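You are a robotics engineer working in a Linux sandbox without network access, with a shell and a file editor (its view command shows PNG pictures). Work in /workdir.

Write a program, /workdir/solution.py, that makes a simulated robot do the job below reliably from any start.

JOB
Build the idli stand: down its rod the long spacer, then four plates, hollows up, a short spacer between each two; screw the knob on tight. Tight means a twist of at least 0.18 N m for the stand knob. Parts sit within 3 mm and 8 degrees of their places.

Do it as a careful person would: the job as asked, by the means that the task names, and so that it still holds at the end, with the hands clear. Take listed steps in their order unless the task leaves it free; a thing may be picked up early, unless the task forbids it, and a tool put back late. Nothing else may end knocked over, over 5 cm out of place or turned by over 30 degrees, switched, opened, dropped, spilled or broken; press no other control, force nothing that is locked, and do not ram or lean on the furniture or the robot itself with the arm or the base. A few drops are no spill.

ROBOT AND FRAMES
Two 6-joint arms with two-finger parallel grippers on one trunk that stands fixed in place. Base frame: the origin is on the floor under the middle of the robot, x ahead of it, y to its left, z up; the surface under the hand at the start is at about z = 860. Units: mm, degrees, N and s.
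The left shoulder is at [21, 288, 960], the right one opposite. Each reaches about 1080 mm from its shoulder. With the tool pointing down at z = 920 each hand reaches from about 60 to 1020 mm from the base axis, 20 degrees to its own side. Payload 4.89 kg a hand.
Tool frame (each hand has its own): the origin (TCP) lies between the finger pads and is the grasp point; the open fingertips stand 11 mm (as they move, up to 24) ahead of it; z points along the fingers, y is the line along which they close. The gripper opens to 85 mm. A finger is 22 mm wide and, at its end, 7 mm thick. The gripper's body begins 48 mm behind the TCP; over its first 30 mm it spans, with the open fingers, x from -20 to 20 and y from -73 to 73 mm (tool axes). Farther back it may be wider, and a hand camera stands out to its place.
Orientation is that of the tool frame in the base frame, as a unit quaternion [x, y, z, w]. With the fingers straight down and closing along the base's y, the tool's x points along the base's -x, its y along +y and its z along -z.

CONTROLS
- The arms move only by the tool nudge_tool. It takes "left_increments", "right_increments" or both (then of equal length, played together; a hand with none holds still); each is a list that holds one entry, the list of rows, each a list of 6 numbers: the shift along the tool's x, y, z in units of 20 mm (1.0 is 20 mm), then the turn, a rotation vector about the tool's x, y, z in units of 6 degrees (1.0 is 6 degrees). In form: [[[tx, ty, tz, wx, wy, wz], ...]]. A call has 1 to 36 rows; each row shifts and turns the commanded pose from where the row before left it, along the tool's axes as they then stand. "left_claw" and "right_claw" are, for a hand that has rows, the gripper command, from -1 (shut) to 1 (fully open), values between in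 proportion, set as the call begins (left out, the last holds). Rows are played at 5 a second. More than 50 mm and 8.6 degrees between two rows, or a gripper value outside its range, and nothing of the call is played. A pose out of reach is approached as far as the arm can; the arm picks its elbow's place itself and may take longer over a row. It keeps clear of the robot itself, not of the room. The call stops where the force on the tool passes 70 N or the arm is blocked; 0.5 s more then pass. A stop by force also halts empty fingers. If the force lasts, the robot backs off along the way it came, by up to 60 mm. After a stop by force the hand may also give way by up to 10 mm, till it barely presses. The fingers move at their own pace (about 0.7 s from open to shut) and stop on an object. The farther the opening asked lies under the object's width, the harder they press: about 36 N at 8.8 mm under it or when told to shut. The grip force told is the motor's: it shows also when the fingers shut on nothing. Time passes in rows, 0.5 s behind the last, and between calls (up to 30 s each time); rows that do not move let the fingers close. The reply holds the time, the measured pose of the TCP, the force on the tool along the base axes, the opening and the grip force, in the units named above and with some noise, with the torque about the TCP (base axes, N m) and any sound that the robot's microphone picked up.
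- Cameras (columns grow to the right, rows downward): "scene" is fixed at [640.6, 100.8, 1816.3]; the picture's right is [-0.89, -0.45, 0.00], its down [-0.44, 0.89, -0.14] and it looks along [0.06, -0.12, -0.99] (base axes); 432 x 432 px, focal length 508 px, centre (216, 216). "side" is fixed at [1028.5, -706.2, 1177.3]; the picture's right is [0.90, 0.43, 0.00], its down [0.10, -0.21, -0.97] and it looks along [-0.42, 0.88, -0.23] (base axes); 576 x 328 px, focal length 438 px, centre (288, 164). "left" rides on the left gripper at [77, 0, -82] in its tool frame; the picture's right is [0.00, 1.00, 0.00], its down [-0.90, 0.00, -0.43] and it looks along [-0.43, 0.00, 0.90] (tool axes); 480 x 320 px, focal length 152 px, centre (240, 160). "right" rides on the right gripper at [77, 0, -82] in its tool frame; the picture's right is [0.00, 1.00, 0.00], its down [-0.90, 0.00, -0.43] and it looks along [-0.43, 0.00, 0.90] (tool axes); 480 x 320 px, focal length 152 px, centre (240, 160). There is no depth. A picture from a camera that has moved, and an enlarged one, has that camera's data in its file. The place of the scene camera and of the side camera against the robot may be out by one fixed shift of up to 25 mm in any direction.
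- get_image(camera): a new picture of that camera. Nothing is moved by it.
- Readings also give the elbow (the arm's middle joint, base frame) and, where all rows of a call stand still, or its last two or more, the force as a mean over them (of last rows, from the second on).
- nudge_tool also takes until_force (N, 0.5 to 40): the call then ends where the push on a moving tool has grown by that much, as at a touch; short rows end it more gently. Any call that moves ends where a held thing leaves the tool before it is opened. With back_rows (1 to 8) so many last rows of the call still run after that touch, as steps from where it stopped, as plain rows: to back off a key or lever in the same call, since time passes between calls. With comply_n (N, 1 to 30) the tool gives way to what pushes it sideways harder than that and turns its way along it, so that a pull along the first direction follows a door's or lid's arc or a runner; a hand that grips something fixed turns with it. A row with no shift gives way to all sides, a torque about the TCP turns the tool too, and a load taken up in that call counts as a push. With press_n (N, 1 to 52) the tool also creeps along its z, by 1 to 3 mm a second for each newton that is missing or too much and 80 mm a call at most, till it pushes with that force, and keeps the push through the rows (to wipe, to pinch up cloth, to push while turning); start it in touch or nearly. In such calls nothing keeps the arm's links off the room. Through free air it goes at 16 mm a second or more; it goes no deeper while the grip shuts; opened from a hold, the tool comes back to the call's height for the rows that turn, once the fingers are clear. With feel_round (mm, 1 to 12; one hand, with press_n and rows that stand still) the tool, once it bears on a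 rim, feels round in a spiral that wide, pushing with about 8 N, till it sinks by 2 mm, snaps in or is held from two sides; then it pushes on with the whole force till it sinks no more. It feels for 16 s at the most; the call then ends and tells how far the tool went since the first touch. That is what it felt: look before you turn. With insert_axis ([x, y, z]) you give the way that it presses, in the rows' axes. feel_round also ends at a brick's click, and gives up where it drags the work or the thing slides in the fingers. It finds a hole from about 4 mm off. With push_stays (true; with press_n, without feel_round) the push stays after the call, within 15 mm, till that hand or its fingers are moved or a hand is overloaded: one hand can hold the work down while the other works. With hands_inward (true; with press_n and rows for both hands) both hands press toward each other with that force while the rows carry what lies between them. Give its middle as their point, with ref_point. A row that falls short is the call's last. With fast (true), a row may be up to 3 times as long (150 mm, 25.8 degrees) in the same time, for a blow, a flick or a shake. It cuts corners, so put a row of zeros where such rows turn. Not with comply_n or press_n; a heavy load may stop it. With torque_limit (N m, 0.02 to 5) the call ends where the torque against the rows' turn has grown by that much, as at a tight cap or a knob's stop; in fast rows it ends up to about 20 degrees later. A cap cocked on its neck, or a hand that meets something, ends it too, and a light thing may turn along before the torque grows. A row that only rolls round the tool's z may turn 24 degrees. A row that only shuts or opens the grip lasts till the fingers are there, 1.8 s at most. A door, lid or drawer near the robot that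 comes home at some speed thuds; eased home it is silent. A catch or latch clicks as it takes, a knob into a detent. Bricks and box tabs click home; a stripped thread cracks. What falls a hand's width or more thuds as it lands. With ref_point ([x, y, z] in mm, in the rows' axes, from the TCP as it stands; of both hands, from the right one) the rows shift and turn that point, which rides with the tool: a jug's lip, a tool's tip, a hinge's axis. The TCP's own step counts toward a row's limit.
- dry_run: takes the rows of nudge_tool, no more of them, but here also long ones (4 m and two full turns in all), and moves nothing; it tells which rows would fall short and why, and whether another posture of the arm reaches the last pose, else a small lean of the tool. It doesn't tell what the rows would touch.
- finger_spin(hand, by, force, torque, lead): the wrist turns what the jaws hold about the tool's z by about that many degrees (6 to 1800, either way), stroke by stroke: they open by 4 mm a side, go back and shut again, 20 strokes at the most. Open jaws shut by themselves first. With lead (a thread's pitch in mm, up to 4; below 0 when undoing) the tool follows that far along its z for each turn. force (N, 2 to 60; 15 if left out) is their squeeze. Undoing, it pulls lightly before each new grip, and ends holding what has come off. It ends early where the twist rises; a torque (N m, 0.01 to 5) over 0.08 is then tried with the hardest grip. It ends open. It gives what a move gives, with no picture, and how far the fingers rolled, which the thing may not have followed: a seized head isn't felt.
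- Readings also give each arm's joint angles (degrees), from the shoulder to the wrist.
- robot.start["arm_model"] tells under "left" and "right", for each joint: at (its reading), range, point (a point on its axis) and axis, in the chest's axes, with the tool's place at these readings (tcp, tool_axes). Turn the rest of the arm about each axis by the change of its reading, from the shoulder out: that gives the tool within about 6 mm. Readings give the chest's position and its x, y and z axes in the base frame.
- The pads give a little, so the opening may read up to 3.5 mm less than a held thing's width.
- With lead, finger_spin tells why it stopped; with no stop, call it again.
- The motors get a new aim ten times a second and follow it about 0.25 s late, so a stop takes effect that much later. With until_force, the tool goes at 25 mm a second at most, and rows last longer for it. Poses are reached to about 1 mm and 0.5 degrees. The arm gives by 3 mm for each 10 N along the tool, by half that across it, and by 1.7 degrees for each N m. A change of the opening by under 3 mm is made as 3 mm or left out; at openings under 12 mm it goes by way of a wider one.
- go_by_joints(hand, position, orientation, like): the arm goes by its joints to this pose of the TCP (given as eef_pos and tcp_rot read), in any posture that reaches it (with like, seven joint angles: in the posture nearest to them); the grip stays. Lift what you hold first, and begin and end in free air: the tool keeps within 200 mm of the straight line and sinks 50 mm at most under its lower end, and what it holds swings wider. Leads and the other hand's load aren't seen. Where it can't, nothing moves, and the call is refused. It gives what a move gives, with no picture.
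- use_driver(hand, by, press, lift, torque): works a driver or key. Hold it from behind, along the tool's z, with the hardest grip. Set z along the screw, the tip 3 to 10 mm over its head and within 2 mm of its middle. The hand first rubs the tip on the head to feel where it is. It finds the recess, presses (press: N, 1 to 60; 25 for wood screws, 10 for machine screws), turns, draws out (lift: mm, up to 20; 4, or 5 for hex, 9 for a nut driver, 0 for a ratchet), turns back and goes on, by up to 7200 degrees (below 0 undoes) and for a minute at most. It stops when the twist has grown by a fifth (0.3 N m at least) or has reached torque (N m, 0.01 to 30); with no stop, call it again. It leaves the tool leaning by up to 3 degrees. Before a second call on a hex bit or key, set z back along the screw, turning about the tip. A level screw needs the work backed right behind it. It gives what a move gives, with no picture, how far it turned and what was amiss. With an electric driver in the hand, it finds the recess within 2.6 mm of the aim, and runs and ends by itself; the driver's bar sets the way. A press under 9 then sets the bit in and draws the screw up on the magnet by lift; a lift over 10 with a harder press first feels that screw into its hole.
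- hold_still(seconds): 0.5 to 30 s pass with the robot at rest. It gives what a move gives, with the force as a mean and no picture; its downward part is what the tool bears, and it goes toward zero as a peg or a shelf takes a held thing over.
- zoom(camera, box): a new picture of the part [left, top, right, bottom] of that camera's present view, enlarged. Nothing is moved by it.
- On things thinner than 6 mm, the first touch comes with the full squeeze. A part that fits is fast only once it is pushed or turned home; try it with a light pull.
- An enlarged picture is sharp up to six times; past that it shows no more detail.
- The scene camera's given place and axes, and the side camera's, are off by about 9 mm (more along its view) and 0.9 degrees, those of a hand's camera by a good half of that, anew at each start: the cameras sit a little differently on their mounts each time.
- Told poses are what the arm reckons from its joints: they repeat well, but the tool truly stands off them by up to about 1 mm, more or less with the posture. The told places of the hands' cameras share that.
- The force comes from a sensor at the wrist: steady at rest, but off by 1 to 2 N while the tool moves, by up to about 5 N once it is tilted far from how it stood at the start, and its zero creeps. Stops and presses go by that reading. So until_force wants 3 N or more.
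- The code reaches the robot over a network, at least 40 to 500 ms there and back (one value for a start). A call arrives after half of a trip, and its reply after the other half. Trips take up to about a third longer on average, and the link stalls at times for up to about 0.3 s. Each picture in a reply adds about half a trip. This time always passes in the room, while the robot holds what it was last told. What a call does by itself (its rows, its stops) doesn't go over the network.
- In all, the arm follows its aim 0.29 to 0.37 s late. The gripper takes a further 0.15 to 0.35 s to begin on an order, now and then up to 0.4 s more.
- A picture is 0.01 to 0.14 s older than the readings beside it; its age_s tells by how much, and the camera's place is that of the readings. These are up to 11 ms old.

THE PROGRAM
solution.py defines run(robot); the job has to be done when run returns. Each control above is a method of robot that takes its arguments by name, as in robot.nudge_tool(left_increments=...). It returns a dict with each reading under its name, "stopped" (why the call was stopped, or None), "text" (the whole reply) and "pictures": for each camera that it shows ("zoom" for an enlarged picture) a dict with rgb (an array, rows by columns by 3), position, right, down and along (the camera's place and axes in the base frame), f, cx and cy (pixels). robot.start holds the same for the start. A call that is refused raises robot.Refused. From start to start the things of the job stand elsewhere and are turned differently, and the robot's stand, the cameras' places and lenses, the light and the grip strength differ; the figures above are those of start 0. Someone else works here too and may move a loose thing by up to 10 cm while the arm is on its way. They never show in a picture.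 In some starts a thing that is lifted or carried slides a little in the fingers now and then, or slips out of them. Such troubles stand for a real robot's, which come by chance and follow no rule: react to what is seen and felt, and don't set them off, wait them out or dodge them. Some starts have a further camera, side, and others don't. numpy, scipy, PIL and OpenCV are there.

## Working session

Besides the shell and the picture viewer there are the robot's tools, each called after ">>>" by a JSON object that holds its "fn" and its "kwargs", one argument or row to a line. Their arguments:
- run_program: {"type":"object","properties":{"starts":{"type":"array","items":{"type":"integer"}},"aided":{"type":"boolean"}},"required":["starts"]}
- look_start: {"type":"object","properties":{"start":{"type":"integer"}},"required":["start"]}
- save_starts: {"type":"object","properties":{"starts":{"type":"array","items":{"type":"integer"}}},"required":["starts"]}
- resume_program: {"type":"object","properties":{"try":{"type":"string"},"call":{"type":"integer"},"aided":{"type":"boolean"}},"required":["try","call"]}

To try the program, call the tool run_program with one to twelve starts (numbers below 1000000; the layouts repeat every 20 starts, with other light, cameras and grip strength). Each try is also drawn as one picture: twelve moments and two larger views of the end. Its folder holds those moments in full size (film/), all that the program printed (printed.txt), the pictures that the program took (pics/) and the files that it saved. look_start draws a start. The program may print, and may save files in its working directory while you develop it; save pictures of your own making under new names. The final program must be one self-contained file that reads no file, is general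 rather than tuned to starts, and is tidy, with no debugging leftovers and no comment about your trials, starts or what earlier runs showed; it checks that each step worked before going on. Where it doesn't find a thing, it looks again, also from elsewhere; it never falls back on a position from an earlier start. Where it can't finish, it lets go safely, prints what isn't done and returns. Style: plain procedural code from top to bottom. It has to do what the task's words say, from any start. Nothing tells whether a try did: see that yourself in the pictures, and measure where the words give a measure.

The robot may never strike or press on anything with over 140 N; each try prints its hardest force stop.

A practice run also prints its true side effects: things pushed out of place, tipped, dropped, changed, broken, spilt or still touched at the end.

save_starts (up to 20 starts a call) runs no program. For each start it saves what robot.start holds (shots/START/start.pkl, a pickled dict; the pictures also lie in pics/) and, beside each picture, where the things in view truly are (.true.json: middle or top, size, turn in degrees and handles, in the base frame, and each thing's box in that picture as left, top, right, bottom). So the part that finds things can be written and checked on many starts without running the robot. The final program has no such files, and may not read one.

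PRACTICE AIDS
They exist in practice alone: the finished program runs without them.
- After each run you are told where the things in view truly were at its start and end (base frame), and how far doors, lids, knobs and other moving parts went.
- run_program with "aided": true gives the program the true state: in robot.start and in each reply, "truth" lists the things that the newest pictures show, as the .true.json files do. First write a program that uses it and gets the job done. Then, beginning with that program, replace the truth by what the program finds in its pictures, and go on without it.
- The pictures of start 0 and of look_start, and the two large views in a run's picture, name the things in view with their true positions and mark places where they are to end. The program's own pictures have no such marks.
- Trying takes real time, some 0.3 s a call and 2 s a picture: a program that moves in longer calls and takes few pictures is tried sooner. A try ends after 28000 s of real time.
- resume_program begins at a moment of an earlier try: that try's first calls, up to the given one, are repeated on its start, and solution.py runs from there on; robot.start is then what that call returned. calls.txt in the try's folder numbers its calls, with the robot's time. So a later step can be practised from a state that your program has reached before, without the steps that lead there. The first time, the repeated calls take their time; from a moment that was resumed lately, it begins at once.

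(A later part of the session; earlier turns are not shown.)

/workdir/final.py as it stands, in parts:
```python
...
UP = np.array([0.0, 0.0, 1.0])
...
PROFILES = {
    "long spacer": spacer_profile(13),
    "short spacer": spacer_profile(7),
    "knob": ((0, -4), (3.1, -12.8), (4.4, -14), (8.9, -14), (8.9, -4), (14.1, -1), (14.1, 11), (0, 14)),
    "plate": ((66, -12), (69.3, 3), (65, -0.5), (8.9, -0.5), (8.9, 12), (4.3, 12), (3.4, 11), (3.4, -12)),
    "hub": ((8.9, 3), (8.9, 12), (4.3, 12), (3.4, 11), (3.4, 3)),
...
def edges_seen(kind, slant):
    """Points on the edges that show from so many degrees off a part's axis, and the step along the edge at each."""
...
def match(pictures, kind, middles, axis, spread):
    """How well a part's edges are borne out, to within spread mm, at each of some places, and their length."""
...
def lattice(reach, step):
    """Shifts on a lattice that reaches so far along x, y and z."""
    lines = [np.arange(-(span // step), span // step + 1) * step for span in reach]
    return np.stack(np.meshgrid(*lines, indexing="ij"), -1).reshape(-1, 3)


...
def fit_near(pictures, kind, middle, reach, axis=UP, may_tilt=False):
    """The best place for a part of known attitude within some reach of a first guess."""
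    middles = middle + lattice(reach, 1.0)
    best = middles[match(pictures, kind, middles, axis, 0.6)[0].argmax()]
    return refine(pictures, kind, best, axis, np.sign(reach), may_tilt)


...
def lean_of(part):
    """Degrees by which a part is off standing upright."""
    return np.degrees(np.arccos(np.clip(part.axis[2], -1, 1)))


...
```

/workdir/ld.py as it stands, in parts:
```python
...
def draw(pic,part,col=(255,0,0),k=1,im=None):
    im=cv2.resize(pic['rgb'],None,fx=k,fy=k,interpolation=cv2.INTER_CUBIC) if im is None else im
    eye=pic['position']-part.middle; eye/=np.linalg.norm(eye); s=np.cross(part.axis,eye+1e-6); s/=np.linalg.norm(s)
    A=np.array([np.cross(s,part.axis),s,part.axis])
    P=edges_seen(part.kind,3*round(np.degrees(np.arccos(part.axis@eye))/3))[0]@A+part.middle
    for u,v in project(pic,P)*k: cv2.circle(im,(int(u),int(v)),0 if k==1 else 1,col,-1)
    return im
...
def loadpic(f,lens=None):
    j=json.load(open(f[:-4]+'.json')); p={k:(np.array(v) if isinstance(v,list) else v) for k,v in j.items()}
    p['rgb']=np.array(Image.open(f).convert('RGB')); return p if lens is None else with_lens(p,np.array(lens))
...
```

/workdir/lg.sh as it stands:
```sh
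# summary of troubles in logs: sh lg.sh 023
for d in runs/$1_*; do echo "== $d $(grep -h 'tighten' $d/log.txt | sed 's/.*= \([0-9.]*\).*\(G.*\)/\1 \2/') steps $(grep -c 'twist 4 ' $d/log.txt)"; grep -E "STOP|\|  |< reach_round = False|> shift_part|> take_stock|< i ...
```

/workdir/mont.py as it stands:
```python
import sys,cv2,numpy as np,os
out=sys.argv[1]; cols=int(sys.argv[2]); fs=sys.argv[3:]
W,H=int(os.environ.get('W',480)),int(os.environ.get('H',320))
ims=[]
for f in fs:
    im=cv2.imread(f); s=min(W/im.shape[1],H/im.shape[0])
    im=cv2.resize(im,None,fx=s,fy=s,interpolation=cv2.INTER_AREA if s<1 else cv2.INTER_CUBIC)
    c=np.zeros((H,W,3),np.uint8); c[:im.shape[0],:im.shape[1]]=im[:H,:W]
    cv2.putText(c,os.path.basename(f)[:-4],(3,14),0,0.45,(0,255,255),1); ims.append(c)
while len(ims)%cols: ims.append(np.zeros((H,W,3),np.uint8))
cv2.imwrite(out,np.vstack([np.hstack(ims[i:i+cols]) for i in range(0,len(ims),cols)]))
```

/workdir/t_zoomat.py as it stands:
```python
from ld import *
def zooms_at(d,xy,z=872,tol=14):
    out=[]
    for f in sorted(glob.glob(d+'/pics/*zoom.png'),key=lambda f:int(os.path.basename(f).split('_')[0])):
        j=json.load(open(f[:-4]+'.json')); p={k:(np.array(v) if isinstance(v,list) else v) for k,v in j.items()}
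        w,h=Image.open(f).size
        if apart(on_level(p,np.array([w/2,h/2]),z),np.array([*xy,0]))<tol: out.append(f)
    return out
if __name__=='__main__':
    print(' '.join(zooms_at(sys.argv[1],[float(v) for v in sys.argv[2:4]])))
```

```bash
cd /workdir && sh lg.sh 028 | grep -v "^ *$" | awk '/^==/{n=0} {n++; if(n<14) print}'
```

```text
== runs/028_start201 0.30 G41.1  steps 8
 362 890 > shift_part knob@[ 754.7 -162. 882. ] lean0.0 fit1.37
== runs/028_start204 0.33 G43.4  steps 9
 356 753 > shift_part knob@[ 469.7 -142.1 873.4] lean179.3 fit1.33
 380 818 > shift_part knob@[ 589.1 -216. 882.6] lean92.9 fit1.45
== runs/028_start208 0.30 G40.2  steps 8
== runs/028_start210  steps 0
 124 248 !! STOP stopped in row 10 (left hand): the held thing left the tool
 124 248 | heard: thud
 124 248 < thread = False 
 130 255 > take_stock 
 314 618 > inspect_dish [600.6 150.5 879.7]
 320 626 > inspect_dish [749.8 -25.2 879.7]
 329 666 > inspect_dish [750.7 325.1 879.7]
 336 708 > inspect_dish [750.8 149.9 879.7]
 342 737 > shift_part long spacer@[722.9 149.2 883.9] lean66.3 fit1.08
 357 796 !! STOP stopped in row 23 (left hand): the held thing left the tool
 357 796 | heard: thud
 367 814 > take_stock 
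== runs/028_start211 0.31 G32.0  steps 5
 392 1046 > shift_part knob@[ 767.3 -154.8 882.3] lean0.0 fit1.27
== runs/028_start212 0.30 G27.6  steps 13
 143 308 !! STOP stopped in row 8 (right hand): the held thing left the tool
 328 738 !! STOP stopped in row 8 (right hand): the held thing left the tool
 392 881 > shift_part knob@[ 582.2 -310.5 873.4] lean177.9 fit1.03
 416 951 > shift_part knob@[ 644.8 -215.6 882.7] lean92.1 fit1.18
== runs/028_start213 0.31 G37.7  steps 8
== runs/028_start214 0.30 G32.1  steps 11
 151 307 < reach_round = False 
 357 745 < in_hand = None 
 357 745 < thread = False 
 402 849 > shift_part knob@[ 635.7 -130.2 872.2] lean68.7 fit1.01
== runs/028_start215 0.33 G45.6  steps 9
 259 576 !! STOP stopped in row 8 (left hand): the held thing left the tool
 331 762 < reach_round = False 
 342 789 > take_stock 
 425 949 > shift_part knob@[ 473.1 -255. 873.6] lean178.6 fit1.27
 449 1015 > shift_part knob@[ 473.9 -219.5 873.9] lean92.9 fit1.40
== runs/028_start216 0.30 G25.4  steps 15
== runs/028_start217 0.36 G26.1  steps 9
 358 746 > shift_part knob@[ 682.4 -215.1 873.3] lean178.7 fit1.17
 382 807 > shift_part knob@[ 687.2 -115.2 881.5] lean93.3 fit1.60
 405 866 > shift_part knob@[ 685.4 -115.7 881.5] lean91.4 fit1.64
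== runs/028_start218 0.32 G32.0  steps 22
 370 960 > shift_part knob@[766.5 -35.8 882. ] lean0.0 fit1.40
```

```bash
cd /workdir && grep -E "next_part|> pick_up|< pick_up|STOP|\| |plan_threading|plan_shift|in_hand =|< thread|fit_near rod|> take_stock|is_seated =" runs/028_start210/log.txt | cut -c1-200 | sed 's/  */ /g' | awk '$2>600' | sed -n 1,90p
```

```text
 342 737 - next_part long spacer = long spacer@[722.9 149.2 883.9] lean66.3 fit1.08 
 342 737 - plan_shift long spacer@[722.9 149.2 883.9] lean66.3 fit1.08 = (<left [716.8 152.1 903.1 -25.9 30. ] way[ 0. 0. 35.] w16 g29 sc22>,<left [ 440.5 -147.2 895.4 -165. 30. ] way[ 0. 0
 342 737 > pick_up long spacer@[722.9 149.2 883.9] lean66.3 fit1.08 <left [716.8 152.1 903.1 -25.9 30. ] way[ 0. 0. 35.] w16 g29 sc22>
 356 790 < pick_up = True 
 357 796 !! STOP stopped in row 23 (left hand): the held thing left the tool; the commanded pose is now the measured one
 357 796 | heard: thud
 367 814 > take_stock 
 404 865 - fit_near rod = rod@[ 600.6 150.2 1020.7] lean0.0 fit1.13 
 481 1024 - next_part long spacer = long spacer@[354.8 -49.4 866.8] lean89.9 fit1.04 
 481 1024 - plan_shift long spacer@[354.8 -49.4 866.8] lean89.9 fit1.04 = (<right [346.7 -43.1 885.5 142.2 -45. ] way[ 0. 0. 35.] w16 g29 sc136>,<right [438.9 192.9 886.9 105. 45.1] way[ 0. 0. 
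 481 1024 > pick_up long spacer@[354.8 -49.4 866.8] lean89.9 fit1.04 <right [346.7 -43.1 885.5 142.2 -45. ] way[ 0. 0. 35.] w16 g29 sc136>
 491 1057 < pick_up = True 
 506 1094 - next_part long spacer = long spacer@[435. 213.3 872.7] lean0.0 fit1.45 
 506 1094 - plan_threading long spacer@[435. 213.3 872.7] lean0.0 fit1.45 = (<left [433. 224.7 896.8 -80. 50. ] way[ 0. 0. 35.] w16 g29 sc43>,<left [596.7 161. 916.8 -70. 50. ] way[ 0. 0. 35
 506 1094 > pick_up long spacer@[435. 213.3 872.7] lean0.0 fit1.45 <left [433. 224.7 896.8 -80. 50. ] way[ 0. 0. 35.] w16 g29 sc43>
 516 1122 < pick_up = True 
 520 1127 - fit_near rod = rod@[ 600.8 150. 1020.7] lean0.0 fit1.04 
 521 1127 < in_hand = [-23.5 -0.1 34.7] 
 526 1144 < thread = True 
 533 1153 < is_seated = True 
 533 1153 - next_part plate = plate@[751.8 152.5 879.7] lean0.0 fit1.59 
 533 1153 - plan_threading plate@[751.8 152.5 879.7] lean0.0 fit1.59 = (<left [744.5 158.5 905.7 -40. 45. ] way[ 0. 0. 35.] w18 g31 sc42>,<left [596.8 158.7 935.7 -60. 45. ] way[ 0. 0. 35.] w18
 533 1153 > pick_up plate@[751.8 152.5 879.7] lean0.0 fit1.59 <left [744.5 158.5 905.7 -40. 45. ] way[ 0. 0. 35.] w18 g31 sc42>
 543 1180 < pick_up = True 
 547 1186 - fit_near rod = rod@[ 600.8 150.2 1020.7] lean0.0 fit1.30 
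 549 1186 < in_hand = [-14.6 -0.4 28.3] 
 554 1204 < thread = True 
 561 1213 < is_seated = True 
 561 1213 - next_part short spacer = short spacer@[546.8 71.9 874.7] lean0.0 fit1.63 
 561 1213 - plan_threading short spacer@[546.8 71.9 874.7] lean0.0 fit1.63 = (<left [ 550. 63.1 894.2 -250. 45. ] way[ 13.3 -36.5 38.9] w16 g29 sc26>,<left [596.1 158.7 948.2 -60. 45. ] wa
 561 1213 > pick_up short spacer@[546.8 71.9 874.7] lean0.0 fit1.63 <left [ 550. 63.1 894.2 -250. 45. ] way[ 13.3 -36.5 38.9] w16 g29 sc26>
 573 1249 < pick_up = True 
 577 1258 - fit_near rod = rod@[ 600.6 150.2 1020.7] lean0.0 fit0.99 
 578 1258 < in_hand = [-13.4 -0.2 28.6] 
 583 1273 < thread = True 
 590 1282 < is_seated = True 
 590 1282 - next_part plate = plate@[600.9 325.2 879.7] lean0.0 fit1.86 
 590 1282 - plan_threading plate@[600.9 325.2 879.7] lean0.0 fit1.86 = (<left [592.7 329.9 905.7 -30. 45. ] way[ 0. 0. 35.] w18 g31 sc42>,<left [595.5 158.6 965.7 -60. 45. ] way[ 0. 0. 35.] w18
 590 1282 > pick_up plate@[600.9 325.2 879.7] lean0.0 fit1.86 <left [592.7 329.9 905.7 -30. 45. ] way[ 0. 0. 35.] w18 g31 sc42>
 600 1310 < pick_up = True 
 604 1314 - fit_near rod = rod@[ 600.3 150.7 1020.7] lean0.0 fit1.25 
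 606 1314 < in_hand = [-14.2 -0.6 28.2] 
 611 1330 < thread = True 
 618 1339 < is_seated = True 
 618 1339 - next_part short spacer = short spacer@[565.9 -0.1 874.7] lean0.0 fit1.39 
 618 1339 - plan_threading short spacer@[565.9 -0.1 874.7] lean0.0 fit1.39 = (<left [ 562.7 -8.9 894.2 -290. 45. ] way[ 0. 0. 35.] w16 g29 sc32>,<left [595.5 158.8 978.2 -60. 45. ] way[ 0. 
 618 1339 > pick_up short spacer@[565.9 -0.1 874.7] lean0.0 fit1.39 <left [ 562.7 -8.9 894.2 -290. 45. ] way[ 0. 0. 35.] w16 g29 sc32>
 630 1375 < pick_up = True 
 634 1384 - fit_near rod = rod@[ 600.3 150.1 1020.7] lean0.0 fit0.99 
 635 1384 < in_hand = [-14.2 -0.3 27.2] 
 640 1399 < thread = True 
 647 1408 < is_seated = True 
 647 1408 - next_part plate = plate@[749.8 -25.2 879.7] lean0.0 fit1.76 
 647 1408 - plan_threading plate@[749.8 -25.2 879.7] lean0.0 fit1.76 = (<left [ 751.4 -15.9 905.7 -100. 45. ] way[ 0. 0. 35.] w18 g31 sc39>,<left [595.6 158.1 995.7 -60. 45. ] way[ 0. 0. 35.
 647 1408 > pick_up plate@[749.8 -25.2 879.7] lean0.0 fit1.76 <left [ 751.4 -15.9 905.7 -100. 45. ] way[ 0. 0. 35.] w18 g31 sc39>
 657 1434 < pick_up = True 
 661 1442 - fit_near rod = rod@[ 600.2 150.4 1020.7] lean0.0 fit1.12 
 663 1442 < in_hand = [-14.7 -0.1 27.5] 
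 668 1457 < thread = True 
 675 1466 < is_seated = True 
 675 1466 - next_part short spacer = short spacer@[564.7 -60.2 874.7] lean0.0 fit1.57 
 675 1466 - plan_threading short spacer@[564.7 -60.2 874.7] lean0.0 fit1.57 = (<left [559.9 -52.1 894.2 -60. 45. ] way[ 0. 0. 35.] w16 g29 sc43>,<left [ 595.8 158.8 1008.2 -60. 45. ] way[ 0. 
 675 1466 > pick_up short spacer@[564.7 -60.2 874.7] lean0.0 fit1.57 <left [559.9 -52.1 894.2 -60. 45. ] way[ 0. 0. 35.] w16 g29 sc43>
 685 1494 < pick_up = True 
 689 1501 - fit_near rod = rod@[ 600.5 150.4 1020.7] lean0.0 fit1.04 
 690 1501 < in_hand = [-13.6 -0.1 26. ] 
 695 1514 < thread = True 
 702 1523 < is_seated = True 
 702 1523 - next_part plate = plate@[750.7 325. 879.7] lean0.0 fit1.66 
 702 1523 - plan_threading plate@[750.7 325. 879.7] lean0.0 fit1.66 = (<left [ 750.7 315.6 905.7 -270. 45. ] way[ 0. 0. 35.] w18 g31 sc35>,<left [ 595.2 158.2 1025.7 -60. 45. ] way[ 0. 0
 702 1523 > pick_up plate@[750.7 325. 879.7] lean0.0 fit1.66 <left [ 750.7 315.6 905.7 -270. 45. ] way[ 0. 0. 35.] w18 g31 sc35>
 714 1558 < pick_up = True 
 716 1570 !! STOP stopped in row 28 (left hand): the held thing left the tool; the commanded pose is now the measured one
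 716 1570 | heard: thud
 716 1570 < thread = False 
 722 1582 > take_stock 
 759 1634 - fit_near rod = rod@[ 600.3 150.3 1020.7] lean0.0 fit1.05 
 885 1890 - next_part plate = plate@[345.2 671.1 864.6] lean0.3 fit1.00 
 885 1890 - plan_threading plate@[345.2 671.1 864.6] lean0.3 fit1.00 = (<left [ 348.5 662.3 890.6 -250. 45. ] way[ 0. 0. 35.] w18 g31 sc36>,<left [ 595.6 158.4 1025.7 -60. 45. ] way[ 0. 0
 885 1890 > pick_up plate@[345.2 671.1 864.6] lean0.3 fit1.00 <left [ 348.5 662.3 890.6 -250. 45. ] way[ 0. 0. 35.] w18 g31 sc36>
 899 1923 < pick_up = False 
 905 1932 > take_stock 
 941 1980 - fit_near rod = rod@[ 600. 150.6 1020.7] lean0.0 fit0.96 
 953 2011 - next_part plate = plate@[345.8 671.5 864.8] lean0.1 fit1.08 
 953 2011 - plan_threading plate@[345.8 671.5 864.8] lean0.1 fit1.08 = (<left [338.5 677.5 890.7 -40. 45. ] way[ 0. 0. 35.] w18 g31 sc-7>,<left [ 595.3 158.7 1025.7 -60. 45. ] way[ 0. 0. 35.
 953 2011 > pick_up plate@[345.8 671.5 864.8] lean0.1 fit1.08 <left [338.5 677.5 890.7 -40. 45. ] way[ 0. 0. 35.] w18 g31 sc-7>
 967 2046 < pick_up = False 
 973 2055 > take_stock 
1009 2105 - fit_near rod = rod@[ 600.3 150.4 1020.7] lean0.0 fit1.04 
1021 2135 - next_part plate = plate@[348.2 675.8 864.9] lean0.3 fit1.10 
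```

```bash
cd /workdir && awk '$1>=702 && $1<=905' runs/028_start210/log.txt | grep -v fit_loose | cut -c1-170 | sed 's/  */ /g' | grep -vE "inspect = |enlist (short|long|knob)" | sed -n 1,70p; fs=$(python3 t_zoomat.py runs/028_start210 346 672); echo $fs | wc -w; python3 mont.py v/m.png 3 $(echo $fs | cut -d' ' -f1-6)
```

```text
 702 1523 - fit_near short spacer = short spacer@[599.9 150.1 988.4] lean0.0 fit0.98 
 702 1523 < is_seated = True 
 702 1523 - next_part plate = plate@[750.7 325. 879.7] lean0.0 fit1.66 
 702 1523 - plan_threading plate@[750.7 325. 879.7] lean0.0 fit1.66 = (<left [ 750.7 315.6 905.7 -270. 45. ] way[ 0. 0. 35.] w18 g31 sc35>,<left [ 595.2 158.2 10
 702 1523 > pick_up plate@[750.7 325. 879.7] lean0.0 fit1.66 <left [ 750.7 315.6 905.7 -270. 45. ] way[ 0. 0. 35.] w18 g31 sc35>
 702 1523 > reach_round plate@[750.7 325. 879.7] lean0.0 fit1.66 <left [ 750.7 315.6 905.7 -270. 45. ] way[ 0. 0. 35.] w18 g31 sc35>
 707 1543 - feel [ 750.7 315.6 940.7 -270. 45. ] = 0.09 at[750.8 315.3 941. ] F[-0.3 -0.3 1.3] Tz0.04 op43.2 G0.0 
 708 1543 - fit_near hub = hub@[750.1 325.4 879.7] lean0.0 fit1.41 
 711 1550 - feel [ 750.1 316. 905.7 -270. 45. ] = 0.09 at[750.4 315.7 905.7] F[-0.5 -1. 1. ] Tz0.00 op31.2 G0.0 
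 711 1550 < reach_round = True 
 713 1555 - feel [ 750.2 316. 940.7 -270. 45. ] = 0.12 at[750. 315.7 940.2] F[ 0.1 -0.2 0.3] Tz0.05 op16.8 G28.8 
 714 1558 < pick_up = True 
 714 1558 > thread plate <left [ 595.2 158.2 1025.7 -60. 45. ] way[ 0. 0. 35.] w18 g31 sc43>
 716 1570 !! STOP stopped in row 28 (left hand): the held thing left the tool; the commanded pose is now the measured one
 716 1570 | heard: thud
 716 1570 < thread = False 
 716 1570 > set_down left
 716 1570 < set_down = None 
 716 1570 > track_down plate [750.1 325.4 879.7]
 716 1570 > inspect [750.1 325.4 879.7] plate
 722 1582 - fit_near plate = plate@[759.9 339.4 870.4] lean2.4 fit0.13 
 722 1582 - enlist plate@[759.9 339.4 870.4] lean2.4 fit0.13 = False 
 722 1582 > take_stock 
 752 1622 - trace_board [..] = True (array([675., 150.]), array([261., 151.])) 
 752 1622 - trace_front [..] = None 244.0 
 759 1634 - fit_near rod = rod@[ 600.3 150.3 1020.7] lean0.0 fit1.05 
 759 1634 > inspect [504.6 62.5 873.7] knob
 765 1647 > inspect [ 592. -307. 882.7] plate
 772 1665 - fit_near plate = plate@[ 604.1 -294.2 878.7] lean1.6 fit0.23 
 772 1665 - enlist plate@[ 604.1 -294.2 878.7] lean1.6 fit0.23 = False 
 772 1665 > inspect [ 800. -283. 882.7] plate
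 778 1677 - fit_near plate = plate@[ 815.1 -290. 875.5] lean3.1 fit0.23 
 778 1677 - enlist plate@[ 815.1 -290. 875.5] lean3.1 fit0.23 = False 
 778 1677 > inspect [362. 651. 882.7] plate
 785 1696 - fit_near plate = plate@[347. 667.1 868.7] lean1.0 fit0.63 
 785 1696 - enlist plate@[347. 667.1 868.7] lean1.0 fit0.63 = False 
 785 1696 > inspect [584. 597. 882.7] plate
 791 1706 - fit_near plate = plate@[597.2 611. 873.8] lean1.3 fit0.13 
 791 1706 - enlist plate@[597.2 611. 873.8] lean1.3 fit0.13 = False 
 791 1706 > inspect [952. 317. 882.7] plate
 799 1728 - fit_near plate = plate@[961.7 329. 879.2] lean2.2 fit0.17 
 799 1728 - enlist plate@[961.7 329. 879.2] lean2.2 fit0.17 = False 
 799 1728 > inspect [702. 633. 882.7] plate
 805 1741 - fit_near plate = plate@[689.6 641.1 880. ] lean2.8 fit0.13 
 805 1741 - enlist plate@[689.6 641.1 880. ] lean2.8 fit0.13 = False 
 805 1741 > inspect [952. 149. 882.7] plate
 813 1763 - fit_near plate = plate@[962.1 154.6 871.4] lean1.8 fit0.13 
 813 1763 - enlist plate@[962.1 154.6 871.4] lean1.8 fit0.13 = False 
 813 1763 > inspect [866. 689. 882.7] plate
 821 1783 - fit_near plate = plate@[884.5 679.4 872.5] lean1.6 fit0.14 
 821 1783 - enlist plate@[884.5 679.4 872.5] lean1.6 fit0.14 = False 
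 821 1783 > inspect [ 416. -459. 882.7] plate
 828 1796 - fit_near plate = plate@[ 421.4 -453.4 866. ] lean1.5 fit0.15 
 828 1796 - enlist plate@[ 421.4 -453.4 866. ] lean1.5 fit0.15 = False 
 828 1796 > inspect [ 860. -421. 882.7] plate
 836 1815 - fit_near plate = plate@[ 856.7 -420.3 874.7] lean0.0 fit0.11 
 836 1815 - enlist plate@[ 856.7 -420.3 874.7] lean0.0 fit0.11 = False 
 866 1853 > inspect [ 600. -295. 882.7] plate
 872 1861 - fit_near plate = plate@[ 598.3 -286. 876.6] lean1.0 fit0.27 
 872 1861 - enlist plate@[ 598.3 -286. 876.6] lean1.0 fit0.27 = False 
 872 1861 > inspect [ 800. -283. 882.7] plate
 878 1874 - fit_near plate = plate@[ 817. -288.3 873.4] lean2.5 fit0.22 
 878 1874 - enlist plate@[ 817. -288.3 873.4] lean2.5 fit0.22 = False 
 878 1874 > inspect [354. 659. 882.7] plate
 885 1890 - fit_near plate = plate@[345.2 671.1 864.6] lean0.3 fit1.00 
 885 1890 - enlist plate@[345.2 671.1 864.6] lean0.3 fit1.00 = True 
 885 1890 - map_clutter [..] = None 2564 
 885 1890 < take_stock = None 11s
 885 1890 < track_down = None 11s
 885 1890 - next_part plate = plate@[345.2 671.1 864.6] lean0.3 fit1.00 
73
```

View /workdir/v/m.png

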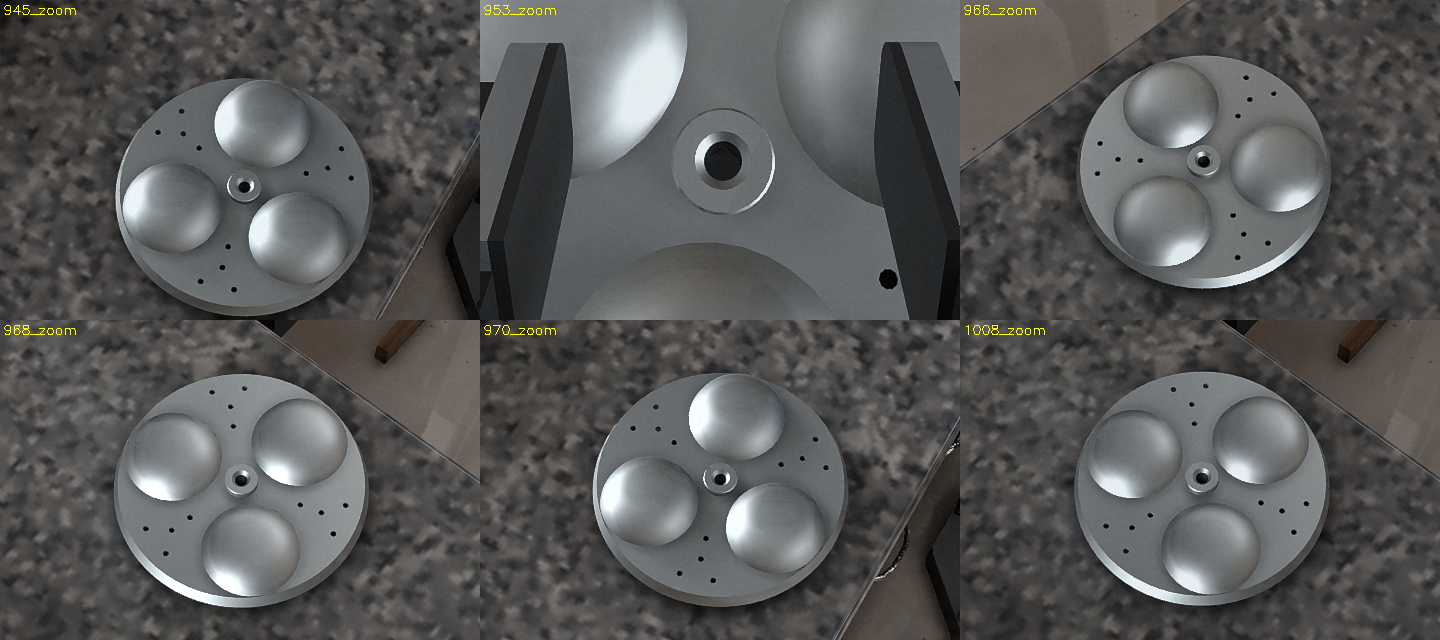

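```bash
cd /workdir && python3 - <<'E'
import re,glob
n=0
for f in sorted(glob.glob('runs/0[12][0-9]_*/log.txt')):
    L=open(f).read().split('\n'); n+=1; kind=None; t0=0; pk=''
    for i,l in enumerate(L):
        m=re.search(r'^ *\d+ +(\d+) +> pick_up +([a-z ]+)@\[(.*?)\].*<(\w+) \[(.*?)\]',l)
        if m: kind=m.group(2); pk=m.group(3); hd=m.group(5).split()[3]
        m=re.search(r'^ *\d+ +(\d+) +< reach_round = True',l)
        if m: t0=int(m.group(1))
        if 'held thing left' in l and kind=='plate':
            nxt=next((x for x in L[i:] if 'next_part plate' in x),'')
            print(f[5:17],'t+%d'%(int(l.split()[1])-t0),'thud' if 'heard' in L[i+1] else '',pk,hd,'->',nxt[nxt.find('@'):][:50])
print(n)
E
sed -n 1,60p start0/pics/000_scene.json; ls shots/0/pics | head -20; cat resume_hook.txt; grep -n "" runs/028_start210/calls.txt | sed -n '712,722p'
```

```text
016_start43/ t+5  849.7 -74.9 880.4 -90. -> @[849.1 -74.2 880.4] lean0.0 fit1.71 (err[0.1 0.8 
016_start43/ t+4  849.7 274.6 880.4 -30. -> @[849.9 273.6 880.4] lean0.0 fit1.70 (err[-0.1 -0.
016_start78/ t+4  899.5 199.4 880.1 -60. -> @[900.5 199.6 880.1] lean0.0 fit1.88 (err[-0.5 -0.
016_start78/ t+5  899.5  24.4 880.1 80. -> @[899.1  24.4 880.1] lean0.0 fit1.72 (err[-0.9 -0.
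023_start109 t+4  750.   50.1 879.9 -60. -> @[750.7  50.8 879.9] lean0.0 fit1.86 (err[-0.3  0.
023_start109 t+4  750.  225.2 879.9 90. -> @[752.5 225.6 879.9] lean0.0 fit1.80 (err[-0.5  0.
024_start103 t+3  849.6 -74.6 880.2 -90. -> @[849.8 -74.3 880.2] lean0.0 fit1.69 (err[-0.2  0.
024_start111 t+6  749.5 274.2 879.9 -60. -> @[746.2 273.2 879.9] lean0.0 fit1.68 (err[-0.8 -0.
025_start132 t+4   800.5 -174.3  879.4 -90. -> @[ 800.8 -174.1  879.4] lean0.0 fit1.68 (err[ 0.8 
025_start138 t+5  900.  200.4 880.  -60. -> @[899.  199.7 880. ] lean0.0 fit1.57 (err[ 0.  -0.
025_start138 t+7  750.  375.3 880.  -40. -> @[751.4 379.8 880. ] lean0.0 fit1.96 (err[ 0.4  0.
027_start200 t+6   900.  -124.6  880.3 340. -> @[ 905.2 -125.2  880.3] lean0.0 fit1.71  
027_start208 t+5  800.2  49.9 880.2 50. -> @[799.7  50.6 880.2] lean0.0 fit1.74  
027_start209 t+5  749.7 224.  880.1 90. -> @[ 750.1 -124.8  880.1] lean0.0 fit1.78  
028_start210 t+20 thud 750.7 325.  879.7 -270. -> @[345.2 671.1 864.6] lean0.3 fit1.00  
028_start212 t+5  800.    0.1 879.4 40. -> @[801.6  -0.6 879.4] lean0.0 fit1.73  
028_start215 t+5   750.  -175.1  880.  -90. -> @[ 747.3 -175.8  880. ] lean0.0 fit1.67  
66
{"position": [640.6, 100.8, 1816.3], "right": [-0.8942, -0.4478, 0.0], "down": [-0.4436, 0.8859, -0.1354], "along": [0.0606, -0.1211, -0.9908], "f": 508.5, "cx": 216.0, "cy": 216.0, "age_s": 0.106}000_left.json
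000_left.png
000_left.true.json
000_right.json
000_right.png
000_right.true.json
000_scene.json
000_scene.png
000_scene.true.json
000_side.json
000_side.png
000_side.true.json
_MODEL= {'left': {'point': [[60.0, 420.0, 0.0]]}, 'right': {'point': [[60.0, -420.0, 0.0]]}}

_make_arm,_put_on,_run2=make_arm,put_on,run
def make_arm(robot,name):
    arm=_make_arm(robot,name); y=arm.axes[:,1]
    h=np.degrees(np.arctan2(y[1],y[0]))+90; h=arm.side*((arm.side*h+10)%360-10)
    arm.pose[3:]=h,np.degrees(np.arctan2(arm.axes[:,2]@direction(h),-arm.axes[2,2])); return arm
def put_on(job,kind):
    if len(job.done)>=_SKIP: _put_on(job,kind)
def run(robot):
    r=robot.hold_still(seconds=0.5); st=dict(r); st['arm_model']=_MODEL; st['chest position']=[0,0,960.]
    st['pictures']={n:robot.get_image(camera=n)['pictures'][n] for n in ('left','right')}
    R=_Robot(robot); R.start=st; _G.log=open('log.txt','w'); _run(R); print('cpu %.0f'%_time.process_time())

712:712 1552.2 s nudge_tool
713:713 1554.6 s nudge_tool
714:714 1557.6 s nudge_tool
715:715 1564.0 s nudge_tool
716:716 1570.3 s nudge_tool
717:717 1573.1 s nudge_tool
718:718 1573.4 s zoom
719:719 1575.5 s nudge_tool
720:720 1575.6 s zoom
721:721 1582.3 s nudge_tool
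722:722 1582.4 s zoom
```

```bash
cd /workdir && cat > t_up.py <<'E'
from t_zoomat import *
d='runs/028_start210'
t=open(d+'/log.txt').read(); lens={n:eval(l) for n,l,c in re.findall(r'calibrate (\w+) = None (\[.*\]) ([\d.]+)',t)}
P=[loadpic(d+'/pics/%d_zoom.png'%k,lens['left']) for k in (966,968,970)]
for h1,h2,r in ((0.5,0.5,65),(1.5,1.5,65),(2,2,65),(2,2,66),(1.5,1.5,66),(1,1,66)):
    PROFILES['upturned plate']=((66,-12),(69.3,-3),(r,h1),(8.9,h2),(8.9,4),(4.3,4),(3.4,3),(3.4,-12)); edges_seen.cache_clear()
    p=fit_near(P,'upturned plate',np.array([346,672,872.]),(14,14,5),may_tilt=True); print(h1,h2,r,p.middle,lean_of(p),p.fit,p.length)
q=fit_near(P,'plate',np.array([346,672,872.]),(14,14,5),may_tilt=True); print(q.middle,q.fit,q.length)
cv2.imwrite('v/m.png',np.hstack([draw(x,p,k=2)[40:620,180:780,::-1] for x in P[:2]]))
E
python3 t_up.py
```

```text
0.5 0.5 65 [345.55 671.4  869.65] 1.4320961841650541 1.2408619497098505 939.7772492139678
1.5 1.5 65 [346.   671.85 870.7 ] 0.7161599454706593 1.345458165280135 934.933642420756
2 2 65 [346.   671.85 870.55] 0.7161599454706593 1.3900183475361363 935.5084439512275
2 2 66 [345.55 671.7  869.7 ] 0.0 1.6322366993767987 914.2843382277929
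1.5 1.5 66 [345.55 671.7  870.15] 0.0 1.6581557603328994 939.7579728672781
1 1 66 [345.7 671.7 870.4] 0.0 1.647609164183025 939.1749099938061
[345.4  671.3  863.65] 0.9541806436152847 957.4219017800133
```

View /workdir/v/m.png

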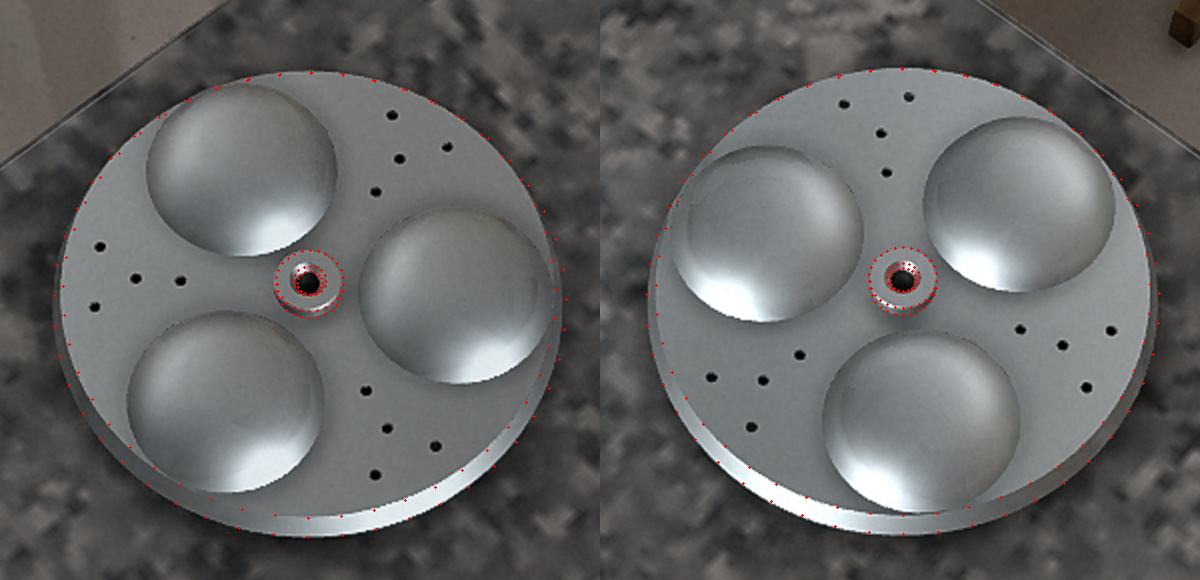

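```bash
cd /workdir && cat > t_up2.py <<'E'
from t_zoomat import *
d='runs/028_start210'
t=open(d+'/log.txt').read(); lens={n:eval(l) for n,l,c in re.findall(r'calibrate (\w+) = None (\[.*\]) ([\d.]+)',t)}
print(re.findall(r'calibrate.*',t))
P=[loadpic(d+'/pics/%d_zoom.png'%k,lens['left']) for k in (966,968,970)]
def ring(r,z):
    PROFILES['x']=((r-0.01,-0.01),(r,0),(r-0.01,0.01)); edges_seen.cache_clear()
    M=np.array([345.6,671.7,z])+lattice((0.6,0.6,0),0.3)
    return match(P,'x',M,UP,0.2)[0].max()
for rs,zs in ((np.arange(64,71.1,0.5),np.arange(864,877,0.7)),(np.arange(8,10,0.3),np.arange(870,880,0.7))):
    R=np.array([[ring(r,z) for r in rs] for z in zs]); print('     ',rs)
    for z,row in zip(zs,R): print('%.1f'%z,row)
E
python3 t_up2.py
```

```text
['calibrate left = None [-1.08, -0.95, 1.57, 0.29, 0.05, 0.17] 859.23 2s', 'calibrate right = None [-0.76, -1.06, 12.87, 0.27, 0.22, -0.18] 860.20 ']
      [64.  64.5 65.  65.5 66.  66.5 67.  67.5 68.  68.5 69.  69.5 70.  70.5 71. ]
864.0 [0.48 0.45 0.39 0.33 0.3  0.34 0.62 0.92 1.14 1.23 1.08 0.9  0.69 0.6  0.57]
864.7 [0.58 0.52 0.44 0.35 0.3  0.28 0.46 0.79 1.08 1.36 1.24 1.11 0.86 0.68 0.7 ]
865.4 [0.61 0.59 0.49 0.39 0.29 0.27 0.35 0.64 0.95 1.37 1.44 1.34 1.06 0.84 0.73]
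866.1 [0.67 0.65 0.58 0.44 0.33 0.3  0.32 0.52 0.85 1.24 1.56 1.53 1.28 0.97 0.65]
866.8 [0.73 0.68 0.66 0.53 0.41 0.35 0.34 0.49 0.82 1.2  1.64 1.79 1.48 0.95 0.48]
867.5 [0.74 0.71 0.7  0.65 0.5  0.42 0.39 0.56 0.85 1.26 1.66 1.88 1.43 0.85 0.47]
868.2 [0.67 0.75 0.75 0.75 0.66 0.54 0.51 0.69 0.92 1.23 1.57 1.57 1.14 0.83 0.57]
868.9 [0.54 0.72 0.8  0.83 0.85 0.75 0.76 0.87 1.06 1.23 1.28 1.15 0.97 0.9  0.66]
869.6 [0.43 0.62 0.81 0.91 1.05 1.11 1.   1.04 1.09 1.02 0.87 0.78 0.84 0.89 0.8 ]
870.3 [0.31 0.56 0.78 1.04 1.38 1.4  1.17 1.04 0.89 0.66 0.53 0.58 0.71 0.82 0.85]
871.0 [0.24 0.45 0.78 1.22 1.65 1.6  1.15 0.85 0.57 0.42 0.4  0.46 0.58 0.71 0.8 ]
871.7 [0.33 0.54 1.   1.44 1.77 1.43 1.02 0.67 0.39 0.32 0.33 0.38 0.47 0.59 0.69]
872.4 [0.53 0.81 1.12 1.47 1.48 1.16 0.91 0.57 0.4  0.28 0.29 0.32 0.38 0.48 0.59]
873.1 [0.76 1.01 1.12 1.27 1.21 0.99 0.92 0.66 0.49 0.33 0.25 0.28 0.32 0.4  0.49]
873.8 [0.92 0.92 0.91 0.95 0.94 0.88 0.87 0.78 0.56 0.41 0.27 0.24 0.28 0.32 0.42]
874.5 [0.83 0.68 0.64 0.7  0.75 0.78 0.79 0.78 0.65 0.5  0.32 0.25 0.24 0.27 0.31]
875.2 [0.61 0.53 0.47 0.54 0.61 0.68 0.72 0.76 0.71 0.55 0.39 0.27 0.21 0.2  0.23]
875.9 [0.5  0.4  0.4  0.43 0.49 0.6  0.67 0.7  0.71 0.61 0.45 0.29 0.21 0.18 0.2 ]
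876.6 [0.41 0.37 0.37 0.38 0.42 0.52 0.6  0.63 0.65 0.62 0.48 0.33 0.24 0.17 0.21]
      [8.  8.3 8.6 8.9 9.2 9.5 9.8]
870.0 [0.67 0.61 0.61 0.56 0.5  0.46 0.44]
870.7 [0.88 0.77 0.68 0.7  0.66 0.63 0.58]
871.4 [1.   1.   0.9  0.84 0.86 0.83 0.74]
872.1 [1.01 1.09 1.11 1.08 1.09 1.03 0.91]
872.8 [1.   1.2  1.31 1.36 1.26 1.09 0.91]
873.5 [1.   1.21 1.51 1.54 1.34 1.15 0.96]
874.2 [0.96 1.14 1.45 1.52 1.45 1.28 0.94]
874.9 [0.89 1.04 1.18 1.23 1.25 1.19 0.97]
875.6 [0.85 0.92 0.93 0.91 0.92 0.9  0.91]
876.3 [0.75 0.75 0.7  0.68 0.72 0.67 0.68]
877.0 [0.58 0.52 0.49 0.46 0.49 0.54 0.54]
877.7 [0.46 0.38 0.37 0.34 0.39 0.41 0.45]
878.4 [0.39 0.34 0.33 0.32 0.36 0.37 0.39]
879.1 [0.48 0.42 0.39 0.32 0.33 0.33 0.34]
879.8 [0.5  0.49 0.43 0.36 0.33 0.31 0.29]
```

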